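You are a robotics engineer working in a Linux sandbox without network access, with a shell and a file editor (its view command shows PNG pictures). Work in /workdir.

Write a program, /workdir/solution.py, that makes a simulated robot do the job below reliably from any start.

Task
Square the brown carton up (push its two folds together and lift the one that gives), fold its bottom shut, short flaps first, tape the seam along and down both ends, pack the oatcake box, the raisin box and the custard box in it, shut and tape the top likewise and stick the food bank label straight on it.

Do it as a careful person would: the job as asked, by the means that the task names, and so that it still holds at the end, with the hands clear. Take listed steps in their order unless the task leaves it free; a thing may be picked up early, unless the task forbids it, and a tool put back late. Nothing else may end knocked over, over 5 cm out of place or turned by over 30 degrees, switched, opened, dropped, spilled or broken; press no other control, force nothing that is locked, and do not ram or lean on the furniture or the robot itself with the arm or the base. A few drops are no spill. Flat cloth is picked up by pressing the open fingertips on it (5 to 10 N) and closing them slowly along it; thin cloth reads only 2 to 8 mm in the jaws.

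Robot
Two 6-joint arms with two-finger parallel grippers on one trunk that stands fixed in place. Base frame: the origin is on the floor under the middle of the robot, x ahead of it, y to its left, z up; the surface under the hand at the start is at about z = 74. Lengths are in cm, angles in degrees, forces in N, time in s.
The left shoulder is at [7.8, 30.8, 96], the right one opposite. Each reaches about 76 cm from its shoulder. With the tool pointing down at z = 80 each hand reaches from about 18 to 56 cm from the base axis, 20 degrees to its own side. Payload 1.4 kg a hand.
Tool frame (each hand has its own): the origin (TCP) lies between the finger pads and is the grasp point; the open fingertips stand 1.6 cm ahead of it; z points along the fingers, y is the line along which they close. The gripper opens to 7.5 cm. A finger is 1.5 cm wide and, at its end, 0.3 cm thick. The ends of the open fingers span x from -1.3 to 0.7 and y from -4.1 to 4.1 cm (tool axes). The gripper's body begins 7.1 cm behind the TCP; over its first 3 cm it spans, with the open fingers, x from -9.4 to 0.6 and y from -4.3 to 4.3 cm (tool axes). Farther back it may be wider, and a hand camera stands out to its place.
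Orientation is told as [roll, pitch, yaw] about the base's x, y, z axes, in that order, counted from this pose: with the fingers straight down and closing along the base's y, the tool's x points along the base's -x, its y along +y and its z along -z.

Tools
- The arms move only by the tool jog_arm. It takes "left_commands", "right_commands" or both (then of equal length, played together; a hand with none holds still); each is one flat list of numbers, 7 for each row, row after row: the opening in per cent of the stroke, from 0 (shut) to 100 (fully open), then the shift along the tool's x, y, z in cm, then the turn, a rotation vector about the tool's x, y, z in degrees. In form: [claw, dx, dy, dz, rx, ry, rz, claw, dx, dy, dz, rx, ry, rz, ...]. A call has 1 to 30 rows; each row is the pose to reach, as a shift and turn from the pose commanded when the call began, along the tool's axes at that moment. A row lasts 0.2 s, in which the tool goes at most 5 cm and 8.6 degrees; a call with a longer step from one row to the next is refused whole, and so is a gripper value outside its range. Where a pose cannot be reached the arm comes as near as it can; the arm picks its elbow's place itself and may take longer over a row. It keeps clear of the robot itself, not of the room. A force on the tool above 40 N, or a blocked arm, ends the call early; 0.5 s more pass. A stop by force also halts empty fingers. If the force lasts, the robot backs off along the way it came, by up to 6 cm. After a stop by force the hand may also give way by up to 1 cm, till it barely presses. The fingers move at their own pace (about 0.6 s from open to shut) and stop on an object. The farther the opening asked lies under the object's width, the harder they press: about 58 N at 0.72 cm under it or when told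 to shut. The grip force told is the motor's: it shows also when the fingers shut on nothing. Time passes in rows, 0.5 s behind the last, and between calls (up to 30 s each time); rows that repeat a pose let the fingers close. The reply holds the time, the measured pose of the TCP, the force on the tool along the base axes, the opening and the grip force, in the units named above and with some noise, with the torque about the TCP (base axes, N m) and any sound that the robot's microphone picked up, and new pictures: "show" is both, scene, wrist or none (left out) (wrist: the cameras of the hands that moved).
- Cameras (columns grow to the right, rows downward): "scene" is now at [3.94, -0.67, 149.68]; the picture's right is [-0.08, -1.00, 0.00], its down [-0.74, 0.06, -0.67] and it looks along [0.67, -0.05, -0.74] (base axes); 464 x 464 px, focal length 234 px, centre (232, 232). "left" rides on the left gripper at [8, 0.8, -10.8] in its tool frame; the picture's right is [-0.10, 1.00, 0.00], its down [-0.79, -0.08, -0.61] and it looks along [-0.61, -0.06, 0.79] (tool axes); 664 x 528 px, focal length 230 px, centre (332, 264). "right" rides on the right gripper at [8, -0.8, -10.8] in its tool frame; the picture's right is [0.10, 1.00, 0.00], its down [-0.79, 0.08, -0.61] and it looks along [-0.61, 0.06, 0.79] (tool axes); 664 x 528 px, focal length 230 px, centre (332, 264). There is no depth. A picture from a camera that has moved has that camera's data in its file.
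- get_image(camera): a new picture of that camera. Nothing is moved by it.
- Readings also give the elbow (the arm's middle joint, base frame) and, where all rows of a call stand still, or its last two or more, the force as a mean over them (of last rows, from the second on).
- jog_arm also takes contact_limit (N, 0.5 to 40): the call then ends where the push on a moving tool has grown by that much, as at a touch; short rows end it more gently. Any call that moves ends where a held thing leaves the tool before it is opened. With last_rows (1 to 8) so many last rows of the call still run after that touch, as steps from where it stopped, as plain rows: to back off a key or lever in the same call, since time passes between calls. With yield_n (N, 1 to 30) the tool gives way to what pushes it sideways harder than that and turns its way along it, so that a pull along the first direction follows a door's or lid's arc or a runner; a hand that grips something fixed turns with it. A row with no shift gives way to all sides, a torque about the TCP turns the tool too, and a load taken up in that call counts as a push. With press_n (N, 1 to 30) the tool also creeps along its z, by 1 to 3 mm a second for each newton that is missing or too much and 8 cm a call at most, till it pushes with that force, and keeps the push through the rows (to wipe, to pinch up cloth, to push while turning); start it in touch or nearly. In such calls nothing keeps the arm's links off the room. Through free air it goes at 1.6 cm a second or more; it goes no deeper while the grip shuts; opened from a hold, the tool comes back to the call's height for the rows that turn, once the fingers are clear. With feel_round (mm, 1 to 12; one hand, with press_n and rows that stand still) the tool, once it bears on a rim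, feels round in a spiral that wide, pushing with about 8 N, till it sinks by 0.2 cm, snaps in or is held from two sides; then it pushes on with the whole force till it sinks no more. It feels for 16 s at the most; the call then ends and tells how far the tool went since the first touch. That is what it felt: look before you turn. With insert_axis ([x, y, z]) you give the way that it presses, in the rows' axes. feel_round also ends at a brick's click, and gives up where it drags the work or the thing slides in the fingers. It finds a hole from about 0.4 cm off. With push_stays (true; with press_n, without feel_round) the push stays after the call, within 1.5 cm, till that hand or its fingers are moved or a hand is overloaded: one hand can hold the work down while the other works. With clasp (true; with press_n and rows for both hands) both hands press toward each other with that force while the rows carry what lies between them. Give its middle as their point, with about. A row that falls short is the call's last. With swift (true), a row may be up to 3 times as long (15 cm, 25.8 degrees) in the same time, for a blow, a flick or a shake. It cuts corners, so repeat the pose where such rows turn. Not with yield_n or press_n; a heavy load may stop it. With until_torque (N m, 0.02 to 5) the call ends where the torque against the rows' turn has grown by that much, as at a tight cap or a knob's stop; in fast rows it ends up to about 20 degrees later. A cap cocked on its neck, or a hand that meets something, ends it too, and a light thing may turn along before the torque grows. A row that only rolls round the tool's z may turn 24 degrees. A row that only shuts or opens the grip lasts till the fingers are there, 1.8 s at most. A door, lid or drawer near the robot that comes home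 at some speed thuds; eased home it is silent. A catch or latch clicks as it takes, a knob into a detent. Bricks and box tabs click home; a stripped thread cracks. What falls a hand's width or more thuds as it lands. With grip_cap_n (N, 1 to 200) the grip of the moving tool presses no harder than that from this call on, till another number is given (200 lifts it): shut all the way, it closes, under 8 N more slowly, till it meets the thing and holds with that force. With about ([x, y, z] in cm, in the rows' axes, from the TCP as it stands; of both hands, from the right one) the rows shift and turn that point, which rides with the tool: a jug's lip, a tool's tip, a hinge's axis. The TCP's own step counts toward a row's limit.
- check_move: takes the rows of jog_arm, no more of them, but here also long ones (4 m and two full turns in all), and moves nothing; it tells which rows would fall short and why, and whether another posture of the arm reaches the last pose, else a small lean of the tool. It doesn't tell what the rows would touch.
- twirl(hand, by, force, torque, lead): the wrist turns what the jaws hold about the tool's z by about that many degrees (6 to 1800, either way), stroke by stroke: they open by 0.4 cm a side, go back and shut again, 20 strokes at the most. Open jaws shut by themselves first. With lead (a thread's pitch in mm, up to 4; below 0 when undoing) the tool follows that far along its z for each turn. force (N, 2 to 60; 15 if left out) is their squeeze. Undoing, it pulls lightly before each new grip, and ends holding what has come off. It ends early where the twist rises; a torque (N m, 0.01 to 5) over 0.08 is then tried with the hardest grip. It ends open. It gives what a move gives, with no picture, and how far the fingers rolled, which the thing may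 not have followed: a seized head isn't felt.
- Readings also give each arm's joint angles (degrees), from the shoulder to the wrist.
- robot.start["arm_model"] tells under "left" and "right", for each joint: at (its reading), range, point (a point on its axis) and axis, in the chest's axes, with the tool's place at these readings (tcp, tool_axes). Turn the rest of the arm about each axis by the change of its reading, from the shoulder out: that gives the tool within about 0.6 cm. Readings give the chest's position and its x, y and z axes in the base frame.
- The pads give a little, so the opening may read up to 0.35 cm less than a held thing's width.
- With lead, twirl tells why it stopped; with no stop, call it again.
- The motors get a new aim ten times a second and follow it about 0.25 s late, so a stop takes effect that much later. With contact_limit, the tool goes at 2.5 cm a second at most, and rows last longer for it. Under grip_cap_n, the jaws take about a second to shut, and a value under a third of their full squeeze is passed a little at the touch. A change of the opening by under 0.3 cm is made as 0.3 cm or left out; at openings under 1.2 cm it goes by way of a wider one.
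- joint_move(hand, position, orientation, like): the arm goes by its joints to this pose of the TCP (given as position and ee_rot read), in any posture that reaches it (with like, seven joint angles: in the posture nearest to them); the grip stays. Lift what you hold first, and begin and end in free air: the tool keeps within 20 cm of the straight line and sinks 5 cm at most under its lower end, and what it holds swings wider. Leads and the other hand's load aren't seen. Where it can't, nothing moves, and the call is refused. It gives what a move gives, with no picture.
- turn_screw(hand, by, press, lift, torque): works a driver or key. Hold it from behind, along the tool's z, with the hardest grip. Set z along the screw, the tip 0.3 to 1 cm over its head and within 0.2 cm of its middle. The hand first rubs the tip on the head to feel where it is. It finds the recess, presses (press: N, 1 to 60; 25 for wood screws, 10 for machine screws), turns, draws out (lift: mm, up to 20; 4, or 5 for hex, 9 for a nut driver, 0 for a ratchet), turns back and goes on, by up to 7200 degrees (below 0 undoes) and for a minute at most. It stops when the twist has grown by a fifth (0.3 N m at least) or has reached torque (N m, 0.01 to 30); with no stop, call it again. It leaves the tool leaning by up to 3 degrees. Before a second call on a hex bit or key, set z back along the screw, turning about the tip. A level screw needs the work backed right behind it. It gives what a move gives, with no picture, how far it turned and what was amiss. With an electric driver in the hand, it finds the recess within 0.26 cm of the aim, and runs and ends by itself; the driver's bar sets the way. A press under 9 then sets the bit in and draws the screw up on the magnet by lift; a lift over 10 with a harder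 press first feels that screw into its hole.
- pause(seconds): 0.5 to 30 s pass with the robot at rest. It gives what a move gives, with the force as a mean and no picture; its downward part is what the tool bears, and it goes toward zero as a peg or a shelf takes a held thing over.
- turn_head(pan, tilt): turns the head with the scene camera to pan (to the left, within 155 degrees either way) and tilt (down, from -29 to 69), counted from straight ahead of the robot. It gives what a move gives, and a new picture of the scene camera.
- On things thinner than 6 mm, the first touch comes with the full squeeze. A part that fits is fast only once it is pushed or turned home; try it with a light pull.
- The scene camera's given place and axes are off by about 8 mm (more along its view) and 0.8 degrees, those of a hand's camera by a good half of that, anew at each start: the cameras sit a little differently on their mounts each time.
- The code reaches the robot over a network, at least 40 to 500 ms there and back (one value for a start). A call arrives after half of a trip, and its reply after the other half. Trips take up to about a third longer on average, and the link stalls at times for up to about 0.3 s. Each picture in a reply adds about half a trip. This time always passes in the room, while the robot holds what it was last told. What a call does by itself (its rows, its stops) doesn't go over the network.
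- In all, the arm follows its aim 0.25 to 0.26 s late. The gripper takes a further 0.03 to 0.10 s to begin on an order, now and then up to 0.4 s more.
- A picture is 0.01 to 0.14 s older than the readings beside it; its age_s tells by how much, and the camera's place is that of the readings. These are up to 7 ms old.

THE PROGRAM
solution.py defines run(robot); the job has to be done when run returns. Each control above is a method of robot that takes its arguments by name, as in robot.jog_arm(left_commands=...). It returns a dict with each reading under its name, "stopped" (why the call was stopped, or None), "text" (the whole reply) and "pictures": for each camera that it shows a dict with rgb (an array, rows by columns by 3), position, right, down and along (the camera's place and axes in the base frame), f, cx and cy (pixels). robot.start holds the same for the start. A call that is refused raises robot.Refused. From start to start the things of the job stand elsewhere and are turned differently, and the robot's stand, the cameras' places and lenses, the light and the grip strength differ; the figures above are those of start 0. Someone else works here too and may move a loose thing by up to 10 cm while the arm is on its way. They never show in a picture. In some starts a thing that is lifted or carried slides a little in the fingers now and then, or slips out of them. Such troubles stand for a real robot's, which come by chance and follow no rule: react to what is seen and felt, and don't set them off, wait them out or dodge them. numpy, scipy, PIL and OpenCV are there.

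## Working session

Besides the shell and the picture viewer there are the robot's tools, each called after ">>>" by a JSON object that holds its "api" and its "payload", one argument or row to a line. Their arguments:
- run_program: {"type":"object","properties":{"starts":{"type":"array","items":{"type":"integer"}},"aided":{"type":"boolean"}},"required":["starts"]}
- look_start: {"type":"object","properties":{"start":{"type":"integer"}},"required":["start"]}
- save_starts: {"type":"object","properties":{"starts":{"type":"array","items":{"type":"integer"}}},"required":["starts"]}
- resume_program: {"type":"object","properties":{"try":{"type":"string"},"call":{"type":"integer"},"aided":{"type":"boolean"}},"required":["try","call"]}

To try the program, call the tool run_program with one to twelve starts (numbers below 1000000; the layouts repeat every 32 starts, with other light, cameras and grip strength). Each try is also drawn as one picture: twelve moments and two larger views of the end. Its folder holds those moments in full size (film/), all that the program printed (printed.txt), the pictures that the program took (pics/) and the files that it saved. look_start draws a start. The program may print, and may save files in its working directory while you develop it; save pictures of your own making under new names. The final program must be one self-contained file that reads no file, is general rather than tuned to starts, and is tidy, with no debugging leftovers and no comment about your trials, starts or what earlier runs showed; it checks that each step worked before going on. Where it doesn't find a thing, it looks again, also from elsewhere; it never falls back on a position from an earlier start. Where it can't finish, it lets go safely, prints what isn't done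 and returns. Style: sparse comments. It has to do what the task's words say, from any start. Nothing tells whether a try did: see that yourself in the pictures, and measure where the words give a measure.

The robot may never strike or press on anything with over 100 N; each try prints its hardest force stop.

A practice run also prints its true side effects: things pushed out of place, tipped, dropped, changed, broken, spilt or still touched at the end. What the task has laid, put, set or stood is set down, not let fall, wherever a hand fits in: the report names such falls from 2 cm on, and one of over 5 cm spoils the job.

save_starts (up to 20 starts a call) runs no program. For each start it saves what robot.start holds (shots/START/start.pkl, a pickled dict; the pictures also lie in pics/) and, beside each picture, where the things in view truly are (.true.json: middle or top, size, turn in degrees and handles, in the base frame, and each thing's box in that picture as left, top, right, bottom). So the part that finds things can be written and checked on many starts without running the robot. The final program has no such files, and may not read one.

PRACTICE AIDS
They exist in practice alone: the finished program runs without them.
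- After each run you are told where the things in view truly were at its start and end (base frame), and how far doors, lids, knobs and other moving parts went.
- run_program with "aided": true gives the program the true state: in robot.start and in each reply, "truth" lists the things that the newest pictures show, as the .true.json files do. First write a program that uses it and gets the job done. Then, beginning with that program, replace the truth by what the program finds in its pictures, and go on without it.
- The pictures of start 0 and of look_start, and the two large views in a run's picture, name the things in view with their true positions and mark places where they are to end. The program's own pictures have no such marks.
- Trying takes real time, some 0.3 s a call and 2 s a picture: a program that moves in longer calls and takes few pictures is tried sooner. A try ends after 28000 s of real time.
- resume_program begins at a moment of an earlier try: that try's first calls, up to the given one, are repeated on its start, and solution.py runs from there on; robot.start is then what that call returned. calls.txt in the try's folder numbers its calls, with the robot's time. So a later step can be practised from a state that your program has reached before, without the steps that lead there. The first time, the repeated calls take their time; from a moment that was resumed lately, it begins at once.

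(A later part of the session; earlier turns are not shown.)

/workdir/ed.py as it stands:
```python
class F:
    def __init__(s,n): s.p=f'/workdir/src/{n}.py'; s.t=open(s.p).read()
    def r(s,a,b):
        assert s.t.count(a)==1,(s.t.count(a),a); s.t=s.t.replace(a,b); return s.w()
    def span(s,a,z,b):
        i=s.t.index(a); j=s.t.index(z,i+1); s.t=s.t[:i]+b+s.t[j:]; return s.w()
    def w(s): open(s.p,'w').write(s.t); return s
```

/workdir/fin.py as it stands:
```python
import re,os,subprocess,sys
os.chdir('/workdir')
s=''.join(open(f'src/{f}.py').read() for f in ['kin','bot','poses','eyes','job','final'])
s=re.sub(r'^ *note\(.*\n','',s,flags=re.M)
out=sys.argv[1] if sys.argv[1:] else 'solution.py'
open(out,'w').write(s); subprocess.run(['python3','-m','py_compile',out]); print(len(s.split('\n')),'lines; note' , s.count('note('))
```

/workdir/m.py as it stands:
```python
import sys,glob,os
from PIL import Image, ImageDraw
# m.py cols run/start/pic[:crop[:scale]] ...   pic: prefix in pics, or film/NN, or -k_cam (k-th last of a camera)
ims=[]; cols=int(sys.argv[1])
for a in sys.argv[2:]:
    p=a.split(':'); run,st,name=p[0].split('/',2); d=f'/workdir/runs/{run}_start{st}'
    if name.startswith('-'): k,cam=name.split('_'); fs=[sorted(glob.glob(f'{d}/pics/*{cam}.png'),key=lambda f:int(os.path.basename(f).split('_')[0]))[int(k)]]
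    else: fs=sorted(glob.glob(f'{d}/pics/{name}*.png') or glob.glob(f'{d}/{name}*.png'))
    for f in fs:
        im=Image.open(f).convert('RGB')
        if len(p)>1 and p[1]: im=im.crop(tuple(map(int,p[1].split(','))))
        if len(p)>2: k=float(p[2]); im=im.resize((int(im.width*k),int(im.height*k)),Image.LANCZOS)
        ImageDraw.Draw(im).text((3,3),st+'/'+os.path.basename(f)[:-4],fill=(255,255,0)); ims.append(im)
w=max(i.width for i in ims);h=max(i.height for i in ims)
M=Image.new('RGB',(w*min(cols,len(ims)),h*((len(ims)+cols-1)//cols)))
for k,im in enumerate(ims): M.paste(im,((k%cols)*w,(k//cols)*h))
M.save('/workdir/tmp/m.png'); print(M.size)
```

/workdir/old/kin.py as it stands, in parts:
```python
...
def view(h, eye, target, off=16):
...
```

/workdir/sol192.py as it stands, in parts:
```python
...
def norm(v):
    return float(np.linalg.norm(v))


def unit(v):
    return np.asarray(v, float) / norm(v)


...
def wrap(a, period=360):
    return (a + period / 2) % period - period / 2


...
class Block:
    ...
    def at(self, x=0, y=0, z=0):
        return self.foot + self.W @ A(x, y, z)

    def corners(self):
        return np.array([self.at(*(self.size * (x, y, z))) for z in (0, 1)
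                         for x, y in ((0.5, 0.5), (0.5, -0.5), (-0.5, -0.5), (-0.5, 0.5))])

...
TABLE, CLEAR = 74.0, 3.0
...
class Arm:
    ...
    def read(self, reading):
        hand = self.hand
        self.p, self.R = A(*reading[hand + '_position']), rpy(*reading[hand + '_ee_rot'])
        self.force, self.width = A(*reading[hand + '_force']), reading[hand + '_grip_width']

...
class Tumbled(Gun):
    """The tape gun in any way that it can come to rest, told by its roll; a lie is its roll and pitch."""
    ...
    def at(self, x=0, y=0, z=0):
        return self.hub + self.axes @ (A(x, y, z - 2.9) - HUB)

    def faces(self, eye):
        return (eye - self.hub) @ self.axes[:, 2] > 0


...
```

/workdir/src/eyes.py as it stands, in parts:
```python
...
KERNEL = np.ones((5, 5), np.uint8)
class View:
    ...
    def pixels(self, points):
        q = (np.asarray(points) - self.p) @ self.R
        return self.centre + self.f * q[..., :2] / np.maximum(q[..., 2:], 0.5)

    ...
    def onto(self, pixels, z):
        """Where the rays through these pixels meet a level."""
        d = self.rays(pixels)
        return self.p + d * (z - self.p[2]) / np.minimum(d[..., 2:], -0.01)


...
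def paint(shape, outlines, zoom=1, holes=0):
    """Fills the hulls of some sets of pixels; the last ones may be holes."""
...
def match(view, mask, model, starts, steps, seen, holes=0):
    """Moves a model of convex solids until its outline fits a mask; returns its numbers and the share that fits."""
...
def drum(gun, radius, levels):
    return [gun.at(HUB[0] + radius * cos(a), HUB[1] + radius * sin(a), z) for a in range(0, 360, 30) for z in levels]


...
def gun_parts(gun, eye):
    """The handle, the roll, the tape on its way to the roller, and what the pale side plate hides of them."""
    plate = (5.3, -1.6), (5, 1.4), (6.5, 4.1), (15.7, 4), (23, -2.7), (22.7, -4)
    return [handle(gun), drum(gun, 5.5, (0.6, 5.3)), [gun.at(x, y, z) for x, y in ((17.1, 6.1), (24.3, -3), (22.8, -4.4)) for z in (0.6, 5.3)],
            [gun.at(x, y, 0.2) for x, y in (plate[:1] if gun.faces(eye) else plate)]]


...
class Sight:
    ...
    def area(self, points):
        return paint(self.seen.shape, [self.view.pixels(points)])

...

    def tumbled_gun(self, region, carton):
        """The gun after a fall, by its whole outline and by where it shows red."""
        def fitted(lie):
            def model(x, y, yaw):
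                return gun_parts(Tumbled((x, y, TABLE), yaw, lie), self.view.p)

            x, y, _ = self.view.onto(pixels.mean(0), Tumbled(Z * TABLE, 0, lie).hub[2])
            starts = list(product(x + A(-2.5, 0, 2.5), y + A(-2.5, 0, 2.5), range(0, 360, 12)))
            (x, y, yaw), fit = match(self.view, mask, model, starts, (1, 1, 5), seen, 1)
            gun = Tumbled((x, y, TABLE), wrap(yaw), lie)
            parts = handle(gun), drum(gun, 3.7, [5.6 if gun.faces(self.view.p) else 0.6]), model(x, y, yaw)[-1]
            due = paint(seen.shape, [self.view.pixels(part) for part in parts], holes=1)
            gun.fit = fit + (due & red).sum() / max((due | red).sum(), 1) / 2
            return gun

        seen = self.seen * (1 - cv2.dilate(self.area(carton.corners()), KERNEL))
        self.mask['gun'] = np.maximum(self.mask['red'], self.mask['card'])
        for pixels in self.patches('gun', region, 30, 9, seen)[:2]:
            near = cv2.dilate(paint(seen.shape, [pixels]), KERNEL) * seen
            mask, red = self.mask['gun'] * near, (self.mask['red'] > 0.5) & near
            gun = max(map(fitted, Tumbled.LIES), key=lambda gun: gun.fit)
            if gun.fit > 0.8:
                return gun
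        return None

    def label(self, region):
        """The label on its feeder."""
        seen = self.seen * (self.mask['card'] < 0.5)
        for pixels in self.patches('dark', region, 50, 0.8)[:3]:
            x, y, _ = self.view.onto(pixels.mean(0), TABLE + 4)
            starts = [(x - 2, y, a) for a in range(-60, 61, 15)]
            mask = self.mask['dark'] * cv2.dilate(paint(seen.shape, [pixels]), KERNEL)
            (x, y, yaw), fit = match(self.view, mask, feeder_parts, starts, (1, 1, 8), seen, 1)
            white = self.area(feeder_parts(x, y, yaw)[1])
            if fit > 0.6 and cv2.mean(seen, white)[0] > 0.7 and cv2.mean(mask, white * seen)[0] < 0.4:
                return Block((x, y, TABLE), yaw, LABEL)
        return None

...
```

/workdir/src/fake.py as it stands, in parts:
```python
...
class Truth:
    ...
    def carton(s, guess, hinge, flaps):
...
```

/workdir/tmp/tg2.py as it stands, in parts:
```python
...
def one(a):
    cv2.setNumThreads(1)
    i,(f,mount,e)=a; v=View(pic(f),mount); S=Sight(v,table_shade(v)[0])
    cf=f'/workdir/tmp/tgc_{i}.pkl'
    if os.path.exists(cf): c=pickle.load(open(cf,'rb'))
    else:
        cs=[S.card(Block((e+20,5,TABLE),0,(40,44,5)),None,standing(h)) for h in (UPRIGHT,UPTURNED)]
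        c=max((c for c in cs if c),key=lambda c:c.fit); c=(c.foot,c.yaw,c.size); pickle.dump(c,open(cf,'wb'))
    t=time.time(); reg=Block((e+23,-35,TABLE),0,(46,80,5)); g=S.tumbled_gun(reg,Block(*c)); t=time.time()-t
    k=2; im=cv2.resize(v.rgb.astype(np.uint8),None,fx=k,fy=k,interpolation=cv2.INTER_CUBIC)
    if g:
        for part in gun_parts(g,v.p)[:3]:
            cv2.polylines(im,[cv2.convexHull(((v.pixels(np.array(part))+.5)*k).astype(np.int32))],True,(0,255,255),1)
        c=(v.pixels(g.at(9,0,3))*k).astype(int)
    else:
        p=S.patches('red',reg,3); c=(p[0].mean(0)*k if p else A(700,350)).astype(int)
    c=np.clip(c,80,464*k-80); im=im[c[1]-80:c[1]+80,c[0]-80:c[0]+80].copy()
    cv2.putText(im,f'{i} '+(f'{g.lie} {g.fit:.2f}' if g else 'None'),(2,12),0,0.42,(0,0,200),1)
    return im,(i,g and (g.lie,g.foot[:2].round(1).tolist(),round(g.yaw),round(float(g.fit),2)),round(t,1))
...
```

View /workdir/tmp/m.png

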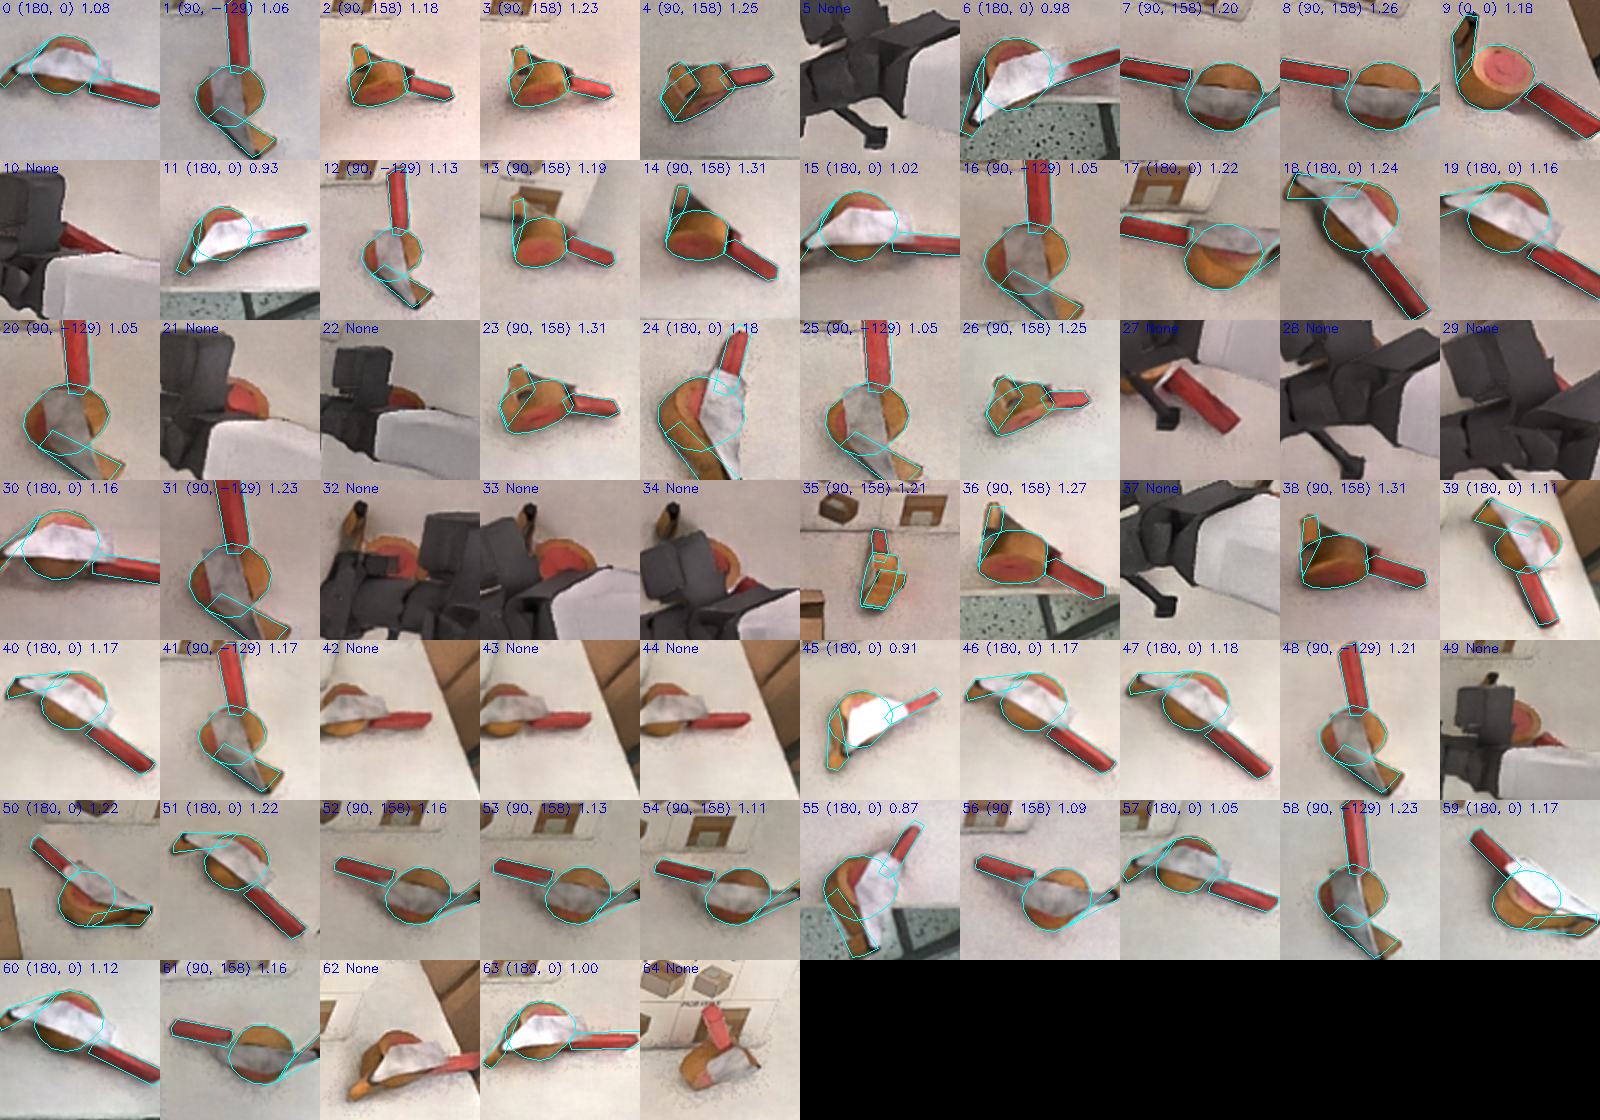

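```bash
cd /workdir && cat src/dev.py; cat src/x10.py; cat mk.py; ls src; grep -h "fetch" runs/18*/printed.txt runs/13*/printed.txt | cut -c1-330 | head -5; sed -n 1,98p src/eyes.py
```

```text
import pickle, base64, sys, time
np.set_printoptions(precision=1, suppress=True, linewidth=200)
DRY = False; MOUNT27 = {'left': A(-0.16, 0.27, -0.78, 0, 0, 0), 'right': A(-0.44, -0.14, 0.09, 0, 0, 0)}; WHITE27 = {'left': A(175.4, 164.3, 152.7), 'right': A(200.3, 181.6, 166.)}
KNOWN = ('t:', 'left_', 'right_', 'chest', 'head', 'left joints', 'right joints', 'stops so far')
PTS = {'brown carton': (0, -7.7, 0), 'brown carton left wall': (11.2, 0, 0), 'brown carton right wall': (-11.2, 0, 0), 'brown carton back wall': (0, 7.7, 0)}
def flapstr(T): return ' '.join(''.join(w[0] for w in n.split()[2:]) + f"={t['now']:.0f}" for n, t in sorted(T.items()) if 'now' in t and abs(t['now']) > 1.5 and abs(t['now'] - 90) > 0.7 and n.split()[2:] not in (['back', 'wall'], ['right', 'wall']))
FULL = open('full.txt', 'w'); _print = print
def out(s, loud=True):
    s = s.replace('  ', ' ').replace('[ ', '['); FULL.write(s + '\n'); FULL.flush()
    if loud: _print(s)
def print(*a): out(' '.join(map(str, a)))
def note(b, tag, *more):
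    T = {t['name']: t for t in b.last.get('truth', [])}
    if tag == 'survey': more = [f"{k[:3]}{v.foot[:2]}{v.yaw:.0f}" for k, v in b.things.items() if k != 'carton']
    if tag == 'carton': c = b.things['carton']; more = [c.foot[:2], round(c.yaw, 1), f"h{c.size[2]:.1f} a{c.angle:.0f} fit{c.fit:.2f}"]
    if tag in ('roller', 'roll', 'lined') and 'handles' in T.get('red tape gun', ()):
        g = T['red tape gun']; h = A(*g['handles'][0]); d = A(*g['centre']) - h
        ex = unit(rotv(X * 10.5) @ d); r = h + 23.4 * ex - 3.4 * np.cross(-X, ex)
        W = [A(*t['centre']) for n, t in T.items() if n in ('brown carton left wall', 'brown carton right wall')]
        F = [A(*t['centre']) for n, t in T.items() if n.split()[2:] in ([s, 'bottom' if b.hinge > 15 else 'top', 'flap'] for s in ('front', 'back'))]
        more = (*more, 'true', r - Z * (TABLE + b.hinge), g['tilt'], g['yaw'], f'a{np.degrees(np.arctan2(ex[1], -ex[2])):.1f}', 'F', b.right.force, np.mean(F, 0)[:2] if len(F) == 2 else '')
    s = f"[{tag} t{b.last['t']:.0f}] " + ' '.join(f"{m[:3]}{T[m]['centre']} y{T[m]['yaw']:.0f} t{T[m]['tilt']}" if isinstance(m, str) and m in T else f'{m:.2f}' if isinstance(m, float) else str(m) for m in more)
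    for h, a in b.arm.items():
        if norm(a.aim.p - REST[h].p) > 1: s += f" {h[0].upper()}e{a.point(a.aim.at) - a.aim.p}"
    out(s + ' ' + flapstr(T), tag in LOUD)
LOUD = ()
_take = Body.take
def take(s, reply):
    for l in reply['text'].split('\n'):
        if l and not l.startswith(KNOWN): out(f"   ! t{reply['t']:.0f} " + l[:200], 'heard' not in l or 'thud' in l)
    _take(s, reply)
    if 'trace' in LOUD: out(f"   . t{reply['t']:.1f} " + ' '.join(f"{h[0]} aim{a.aim.p} e{a.point(a.aim.at) - a.aim.p} dq{ik(h, a.p, a.R)[0] - a.q} cmd{ik(h, *a.sent)[0] - a.q} F{a.force}" for h, a in s.arm.items() if norm(a.aim.p - REST[h].p) > 1), False)
    return reply
Body.take = take
_standing = standing
def standing(*a): f = _standing(*a); f.key = a; return f
def plain(v):
    if isinstance(v, Form): return {'__form': getattr(v, 'key', None) or next(k for k in ('FLAT_FORM', 'TUBE_FORM', 'LYING_FORM', 'LIMP_FORM') if globals()[k] is v)}
    if isinstance(v, dict): return {k: plain(x) for k, x in v.items()}
    if isinstance(v, (list, tuple)): return type(v)(plain(x) for x in v)
    if type(v).__name__ in globals() and hasattr(v, '__dict__'): return {'__class': type(v).__name__, **plain({k: x for k, x in vars(v).items() if k not in ('sight', 'robot', 'last', 'left', 'right') and not k.startswith('_')})}
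    return v
def build(v):
        if '__form' in v: k = v['__form']; return globals()[k] if isinstance(k, str) else standing(*(k + k[-1:] if len(k) == 3 else k))
        d = {k: build(x) for k, x in v.items() if k != '__class'}
        if '__class' in v:
            o = object.__new__(globals()[v['__class']]); o.__dict__.update(d); return o
        return d
    if isinstance(v, (list, tuple)): return type(v)(build(x) for x in v)
    return v
def checkpoint(b, tag):
    if not DRY: pickle.dump((b.last['t'], plain(b), {k: v for k, v in b.last.items() if k != 'pictures'}), open(f'ck_{tag}.pkl', 'wb'))
def restore(robot):
    b = object.__new__(Job); b.robot = robot
    vars(b).update(vars(build(pickle.loads(base64.b64decode(RESUME))[1])))
    b.left, b.right = b.arm['left'], b.arm['right']
    if not isinstance(b.mount, dict): b.mount = {'scene': b.mount, **MOUNT27}; b.white = WHITE27
    for a in b.arm.values(): vars(a).setdefault('loose', False)
    vars(b).setdefault('holder', None); vars(b).setdefault('jammed', False); vars(b).setdefault('missed', []); vars(b).setdefault('fallen', False); vars(b).setdefault('limp', STAGE in TAGS[:5])
    if STAGE == 'upend': b.form = LIMP_FORM
    b.take(b.robot.start); b.look(); return b
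def run(robot):
    b = restore(robot)
    for a in b.arm.values(): a.grip = min(100, a.width / 0.075); a.aim.grip = a.grip
    b.gun_home = b.things['gun']; b.fallen = True; b.hinge = UPTURNED; b.limp = False
    b.form = standing(UPTURNED); b.things['carton'] = Block((41, 1, TABLE), 0, b.form.size)
    for tag, (_, f, *args) in list(zip(TAGS, b.plan()))[7:]:
        try: b.attempt(f, *args)
        except Trouble as e: print('TROUBLE', tag, e, b.last['t']); break
        checkpoint(b, tag)
    robot.get_image(camera='scene'); robot.turn_head(pan=150, tilt=-20)
import sys,glob,os,pickle,base64,subprocess
# mk.py [RUN@tag] [until=tag] [loud=a,b] [files...]
os.chdir('/workdir'); extra="RESUME = None\n"; opt=dict(until='',loud='',tries='2'); files=[]
for a in sys.argv[1:]:
    if '@' in a:
        run,tag=a.split('@'); d=[r for r in sorted(glob.glob('runs/*')) if os.path.basename(r).startswith(run)][0]
        raw=open(f'{d}/ck_{tag}.pkl','rb').read(); t=pickle.loads(raw)[0]
        calls=[l.split() for l in open(d+'/calls.txt') if l[0].isdigit()]
        n=min(calls,key=lambda c:abs(float(c[1])-t)); print('resume',os.path.basename(d),'call',n,t)
        extra=f"RESUME = {base64.b64encode(raw).decode()!r}\nSTAGE = {tag!r}\n"
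    elif '=' in a: k,v=a.split('='); opt[k]=v
    else: files.append(a)
open('solution.py','w').write(''.join(open(f'src/{f}.py').read() for f in ['kin','bot','poses','eyes','dev','job','main']+files)+extra+f"TRIES = {opt['tries']}\nUNTIL = {opt['until']!r}\nLOUD = {tuple(opt['loud'].split(','))!r}\n")
subprocess.run(['python3','-m','py_compile','solution.py']); subprocess.run(['date'])
import re
src=open('solution.py').read()
print('undefined:',{n for n in re.findall(r'self\.(\w+)',src) if not re.search(rf'def {n}\b|self\.{n}\b[^=\n(]*= ',src)})
bot.py
dev.py
eyes.py
fake.py
final.py
job.py
kin.py
main.py
poses.py
x.py
x1.py
x10.py
x11.py
x12.py
x2.py
x3.py
x4.py
x5.py
x6.py
x7.py
x8.py
x9.py
[fetch t525] (0, 0) [59.9 -41.4 74. ] 98.50 1.34 red tape gun [56. -52. 74.] 40 3.85 
[fetch t1429] (90, 158) [37. -41.5 74. ] -106.00 1.27 red tape gun [56. -52. 74.] 65 3.75 
[fetch t1463] (0, 0) [50.1 -49.9 74. ] -139.00 1.40 red tape gun [50. -36. 74.] 55 3.14 
[fetch t934] (90, 158) [52.7 -21.1 74. ] 9.70 1.03 red tape gun [47. -56. 74.] 80 3.74 
[fetch t964] (0, 0) [42.7 -54.6 74. ] -119.40 1.33 red[43.9, -51.0, 76.9] y-118 t0 [47. -52. 74.] 40 3.81 


# ---------------------------------------------------------------- vision

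PLATE_EDGES = 16.35, -8.2, 44.1, 85
KERNEL = np.ones((5, 5), np.uint8)


class View:
    """A picture with its camera."""

    def __init__(self, picture, mount=(0, 0, 0, 0, 0, 0)):
        self.picture, self.rgb = picture, np.asarray(picture['rgb'], np.float32)
        R = Rot.from_matrix(np.column_stack([picture[k] for k in ('right', 'down', 'along')])).as_matrix()
        self.R, self.p = R @ rotv(mount[3:]), A(*picture['position']) + R @ A(*mount[:3])
        self.f, self.centre = picture['f'], A(picture['cx'], picture['cy']) - 0.5

    def pixels(self, points):
        q = (np.asarray(points) - self.p) @ self.R
        return self.centre + self.f * q[..., :2] / np.maximum(q[..., 2:], 0.5)

    def rays(self, pixels):
        d = (np.asarray(pixels) - self.centre) / self.f
        return np.concatenate([d, np.ones_like(d[..., :1])], -1) @ self.R.T

    def onto(self, pixels, z):
        """Where the rays through these pixels meet a level."""
        d = self.rays(pixels)
        return self.p + d * (z - self.p[2]) / np.minimum(d[..., 2:], -0.01)


def sample(image, pixels):
    grid = np.float32(pixels).reshape(len(pixels), -1, 2)
    return cv2.remap(image, grid, None, cv2.INTER_LINEAR, borderMode=cv2.BORDER_REPLICATE).reshape(pixels.shape[:-1] + image.shape[2:])


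def grid(xs, ys, z):
    return np.stack(np.meshgrid(xs, ys, [z], indexing='ij'), -1)[:, :, 0]


def fit_mount(picture, edges, crossing, reaches, spread):
    """How a camera sits off its given pose, from points on known edges, each with its ways outward and along."""
    points, outward, along = np.array(edges).transpose(1, 0, 2)
    mount, camera = np.zeros(6), {**picture, 'rgb': 0}
    for reach in reaches:
        pixels = View(camera, mount).pixels(points[:, None] + outward[:, None] * np.linspace(-reach, reach, 81)[:, None])
        k, good = crossing(pixels)

        def misfit(m):
            view = View(camera, m)
            normal = np.cross(view.rays(pixels[np.arange(len(k)), k]), along)
            off = (((points - view.p) * normal).sum(1) / np.linalg.norm(normal, axis=1))[good]
            return np.r_[off / (1 + np.abs(off) * 4) ** 0.5 / 0.55, m / spread]

        mount = least_squares(misfit, mount).x
    return mount


def find_mount(picture):
    """The scene camera's mount, from the edges of the robot's own dark base plate."""
    def crossing(pixels):
        grey = sample(View(picture).rgb.mean(2), pixels)
        dark, light = np.median(grey[:, :15], 1), np.percentile(grey[:, -25:], 60, 1)
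        k = (grey > (dark + light)[:, None] / 2).argmax(1)
        return k, (light > dark * 1.5) & (dark < np.median(dark) * 1.4) & (k > 5)

    front, back, side, level = PLATE_EDGES
    edges = [(A(front, y, level), X, Y) for y in np.arange(-38, 39, 1.5)]
    edges += [(A(back, s * y, level), -X, Y) for y in np.arange(14, 39, 1.0) for s in (1, -1)]
    edges += [(A(x, s * side, level), Y * s, X) for x in np.r_[-6.5:0:0.4, 13.8:15.3:0.3] for s in (1, -1)]
    return fit_mount(picture, edges, crossing, (3.5, 1.6, 1.2), A(0.5, 0.5, 1.2, 0.6, 0.6, 0.6))


def table_shade(view):
    """The table's own colour as it drifts across the picture, and on the whole."""
    h, w = view.rgb.shape[:2]
    pixels = view.pixels(grid(np.arange(22, 78, 1.5), np.arange(-70, 46, 1.5), TABLE)).reshape(-1, 2)
    pixels = pixels[((pixels > 0) & (pixels < (w - 1, h - 1))).all(1)]
    colour = np.log(sample(cv2.blur(view.rgb, (3, 3)), pixels) + 1)
    low, high = pixels.min(0), pixels.max(0)

    def terms(p):
        u, v = np.moveaxis((np.clip(p, low, high) - low) / (high - low) - 0.5, -1, 0)
        return np.stack([u * 0 + 1, u, v, u * u, u * v, v * v], -1)

    white = np.median(colour[colour[:, 2] >= np.percentile(colour[:, 2], 60)], 0)
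    colour -= white
    k, M = np.zeros((6, 3)), terms(pixels)
    for limit in (0.2, 0.12, 0.07, 0.05):
        off = colour - M @ k
        good = (np.abs(off.mean(1)) < limit * 1.5) & (np.ptp(off, axis=1) < limit * 0.7)
        k = np.linalg.solve(M[good].T @ M[good] + np.diag([0.1, 0.3, 0.3, 0.6, 0.6, 0.6]), M[good].T @ colour[good])
    return np.exp(white + terms(np.stack(np.meshgrid(np.arange(w), np.arange(h)), -1)) @ k), np.exp(white + colour[good].mean(0))


def ramp(v, low, high):
    return np.clip((v - low) / (high - low), 0, 1)
```

```bash
cd /workdir && cat src/final.py; sed -n 1,30p src/job.py; grep -n "def unmoved" -A22 src/job.py; grep -n "def attempt" -B40 -A30 src/job.py | tail -90
```

```text
def run(robot):
    job = Job(robot)
    steps = job.plan()
    try:
        while steps:
            job.attempt(*steps[0][1:])
            del steps[0]
        print('The carton is packed, taped and labelled.')
    except Trouble as trouble:
        print(f"Stopped: {trouble}. Not done: {', '.join(step[0] for step in steps)}.")
        with suppress(Trouble):
            job.rest()


# ---------------------------------------------------------------- looking and recovering

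class Worker(Body):
    def __init__(self, robot):
        super().__init__(robot)
        self.packed, self.missed, self.put_down = [], [], None
        self.form, self.hinge, self.limp, self.fallen, self.jammed = FLAT_FORM, None, True, False, False
        self.label = self.gun_home = self.feeder_home = self.holder = None
        pictures = robot.start['pictures']
        self.white = {hand: table_shade(View(pictures[hand]))[1] for hand in HANDS}
        self.mount = {hand: find_hand_mount(pictures[hand], self.white[hand], self.arm[hand]) for hand in HANDS}

    def slack(self, hand, aims, *without):
        """The least room, in cm, that these aims leave to the joints' limits and to things not meant to be touched."""
        least = np.inf
        for aim in aims:
            q, margin = aim.joints(hand)
            if margin < 0:
                return margin - 10
            s = balls(hand, q, (aim.grip or 0) * 0.075)
            asked = balls(hand, q + give(hand, q, aim.p, aim.f)) if aim.f.any() else s
            least = min(least, margin / 3, off_plate(s), off_plate(asked), *(b.gap(s) for b in self.blocks(*without)[1:]))
        return least

    def go(self, left=None, right=None, **options):
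        if not self.move(left, right, **options):
            raise Trouble('an arm was stopped')

115:    def unmoved(self, name, old, new, within):
116-        note(self, 'unmoved', name, new and (new.foot - old.foot)[:2], new and round(wrap(new.yaw - old.yaw, 180), 1), getattr(new, 'fit', ''))
117-        if new is None or norm(new.foot - old.foot) > within or abs(wrap(new.yaw - old.yaw, 180)) > 5 * within:
118-            raise Trouble(f'the {name} has moved')
119-        return new
120-
121-    def confirm_carton(self):
122-        carton = self.things['carton']
123-        self.unmoved('carton', carton, self.look().card(self.top, self.things.get('gun'), self.form, carton), 1.6)
124-
125-    def check_loads(self):
126-        """Jaws that have lost their load shut within a moment."""
127-        for hand, arm in self.arm.items():
128-            if arm.load:
129-                self.wait(1.5)
130-                if arm.width < 1:
131-                    arm.held = arm.load = self.put_down = None
132-                    self.fallen |= hand == 'right'
133-
134-    def back_off(self):
135-        """Sets down what a hand still holds and takes both hands clear."""
136-        self.check_loads()
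137-        for hand, arm in self.arm.items():
115-    def unmoved(self, name, old, new, within):
116-        note(self, 'unmoved', name, new and (new.foot - old.foot)[:2], new and round(wrap(new.yaw - old.yaw, 180), 1), getattr(new, 'fit', ''))
117-        if new is None or norm(new.foot - old.foot) > within or abs(wrap(new.yaw - old.yaw, 180)) > 5 * within:
118-            raise Trouble(f'the {name} has moved')
119-        return new
120-
121-    def confirm_carton(self):
122-        carton = self.things['carton']
123-        self.unmoved('carton', carton, self.look().card(self.top, self.things.get('gun'), self.form, carton), 1.6)
124-
125-    def check_loads(self):
126-        """Jaws that have lost their load shut within a moment."""
127-        for hand, arm in self.arm.items():
128-            if arm.load:
129-                self.wait(1.5)
130-                if arm.width < 1:
131-                    arm.held = arm.load = self.put_down = None
132-                    self.fallen |= hand == 'right'
133-
134-    def back_off(self):
135-        """Sets down what a hand still holds and takes both hands clear."""
136-        self.check_loads()
137-        for hand, arm in self.arm.items():
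138-            way, arm.way_out, arm.loose = arm.way_out, [], arm.loose and self.holder is not None
139-            if not way and norm(arm.p - REST[hand].p) > 4:
140-                grip = arm.grip if arm.held is not None or arm.grip < 5 and arm.width < 0.15 else min(100, arm.width / 0.075 + 30)
141-                here = Aim(arm.p, arm.R, TCP, grip=grip)
142-                backward = -arm.R[:, 2] * (arm.held is None)
143-                options = [here.but(by) for by in (backward * 5 + Z * 3, backward * 2 + Z * 5, Z * 5, Z * 2)]
144-                way = [here, next((aim for aim in options if self.slack(hand, [aim], *self.things) > 0), here)]
145-            if way:
146-                self.move(**{hand: way}, step=1.2)
147-                self.align(arm)
148-        for _ in range(3):
149-            self.check_loads()
150-            try:
151-                return self.put_down and self.put_down()
152-            except Trouble as trouble:
153-                print(f'setting down: {trouble}')
154-
155:    def attempt(self, step, *args, tries=8):
156-        for left in reversed(range(tries)):
157-            try:
158-                return step(*args)
159-            except (Trouble, self.robot.Refused, ValueError, IndexError, cv2.error) as trouble:
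160-                note(self, 'error', __import__('traceback').format_exc() if not isinstance(trouble, Trouble) else '')
161-                print(f'{step.__name__}: {trouble}')
162-                self.back_off()
163-                if not left:
164-                    raise Trouble(trouble) from None
165-
166-
167-# ---------------------------------------------------------------- the job
168-
169-class Job(Worker):
170-    def begin(self):
171-        self.rest()
172-        self.mount['scene'] = find_mount(self.take(self.robot.turn_head(**HEAD))['pictures']['scene'])
173-        self.edge, self.side = self.look().table()
174-        self.top = Block((self.edge + 26, self.side - 63, TABLE), 0, (52, 126, 5))
175-        self.find_carton()
176-
177-    def make_room(self):
178-        """Eases the label feeder back a little where it leaves the carton too little room."""
179-        for _ in range(3):
180-            self.find_carton()
181-            label, self.feeder_home = self.label, self.feeder_home or self.label
182-            by = min(56 - self.things['feeder'].corners()[:, 0].min(), 4 - norm(label.foot - self.feeder_home.foot))
183-            if by < 0.7:
184-                return
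185-            way = (-3, 4), (-2.5, -5.7), (1, -5.7), (3.2, -5.7)
```

```bash
cd /workdir && python3 - <<'E'
from ed import F
import re
s=open('src/eyes.py').read()
a=s.index('    def tumbled_gun(self'); b=s.index('    def label(self, region)')
new='''    def tumbled_gun(self, region, carton, guess=None):
        """The gun after a fall, by where it shows red and by its outline; brown things farther off don't count."""
        def starts(lie):
            for yaw in range(0, 360, 10):
                middle = Tumbled(Z * TABLE, yaw, lie).at(0.4, 0, 2.9)
                places = [self.view.onto(pixels.mean(0), middle[2]) - middle for pixels in patches[:2]]
                for place in [guess.foot + (x, y, 0) for x, y in product((-2, 0, 2), repeat=2)] if guess else places:
                    if not guess or norm((guess.foot + middle - guess.at(0.4))[:2]) < 6:
                        yield *place[:2], yaw

        def fitted(lie):
            def model(x, y, yaw):
                return gun_parts(Tumbled((x, y, TABLE), yaw, lie), self.view.p)

            def overlap(parts, found):
                due = paint(seen.shape, [self.view.pixels(part) for part in parts], holes=1) & seen
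                return (due & found).sum() / max((due | found).sum(), 1)

            x, y, yaw = match(self.view, mask, model, list(starts(lie)), (1, 1, 5), seen, 1)[0]
            gun, parts = Tumbled((x, y, TABLE), wrap(yaw), lie), model(x, y, yaw)
            about = self.area([p + 2 * unit(p - gun.hub) for part in parts[1:3] for p in part]) & seen
            core = drum(gun, 3.7, [5.6 if gun.faces(self.view.p) else 0.6])
            gun.fit = overlap(parts, (mask > 0.5) & about | red) + overlap((parts[0], core, parts[3]), red) / 2
            return gun

        seen = self.seen * (1 - cv2.dilate(self.area(carton.corners()), KERNEL))
        patches = self.patches('red', region, 2, 0.3, seen)
        if not patches:
            return None
        red = (self.mask['red'] > 0.5) & paint(seen.shape, patches[:3]) & seen
        mask = np.maximum(self.mask['red'] * (1 + red), self.mask['card'])
        gun = max((fitted(lie) for lie in Tumbled.LIES if any(starts(lie))), key=lambda gun: gun.fit)
        return gun if gun.fit > 0.85 else None

'''
open('src/eyes.py','w').write(s[:a]+new+s[b:])
E
sed -i 's/reg=Block((e+23,-35,TABLE),0,(46,80,5))/reg=Block((e+23,-35,TABLE),0,(46,80,5 if M.__name__=="sol192" else 20))/' tmp/tg2.py
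python3 --version; python3 fin.py soln.py && time SOL=soln python3 tmp/tg2.py
```

```text
Python 3.13.15
2201 lines; note 0
time 0.7661538461538462
real	0m28.397s
user	0m48.820s
sys	0m0.293s
```

View /workdir/tmp/m.png

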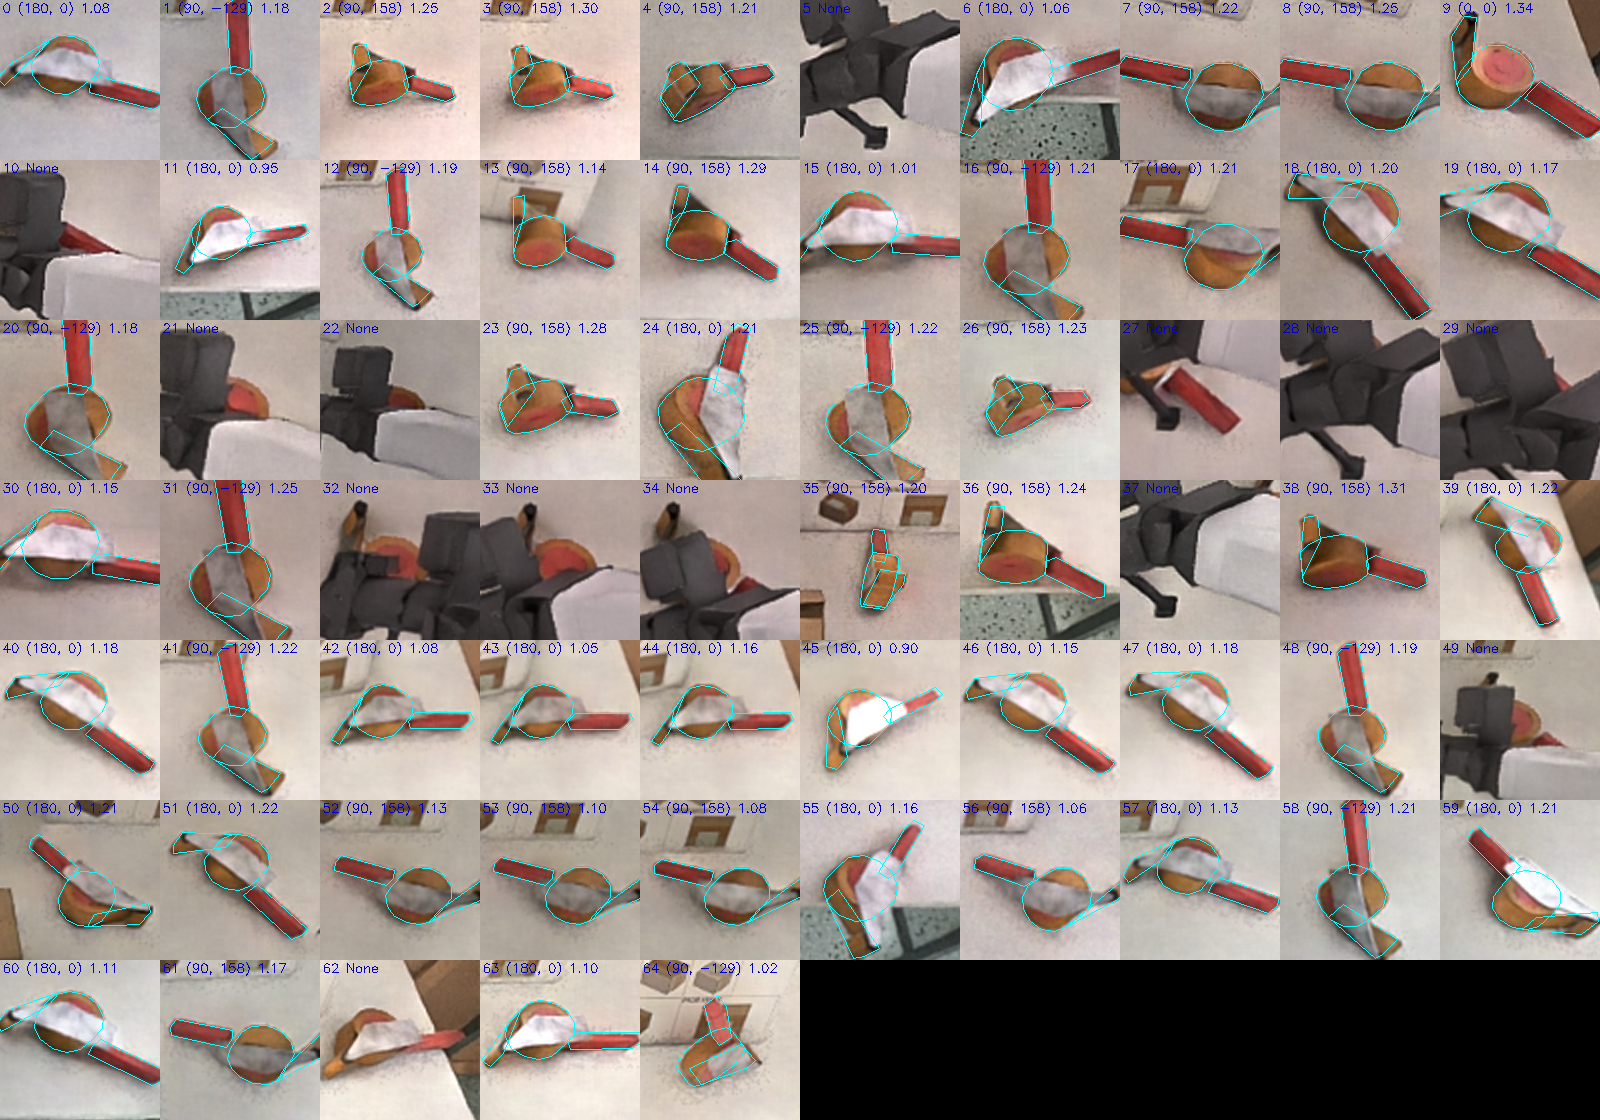

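```bash
cd /workdir && sed -i 's/(46,80,5))/(46,80,20))/' tmp/tg.py && SOL=soln python3 tmp/tg.py 192/5148/339,377,379,457 && cp tmp/m.png tmp/m1.png && python3 m.py 2 192/5148/350 192/5148/film/1[3-9] ; ls runs/192_start5148/film
```

```text
5148 339 edge 22.85 None
5148 377 edge 22.85 ((90, -129), array([ 60.9, -49.5,  74. ]), 112, np.float64(1.02))
5148 379 edge 22.85 ((90, -129), array([ 60.3, -49.4,  74. ]), 110, np.float64(1.16))
5148 457 edge 22.85 ((90, -129), array([ 59.5, -49.9,  74. ]), 111, np.float64(1.07))
(664, 528)
00_0s.png
01_128s.png
02_260s.png
03_399s.png
04_538s.png
05_573s.png
06_634s.png
07_656s.png
08_679s.png
09_702s.png
10_724s.png
11_761s.png
```

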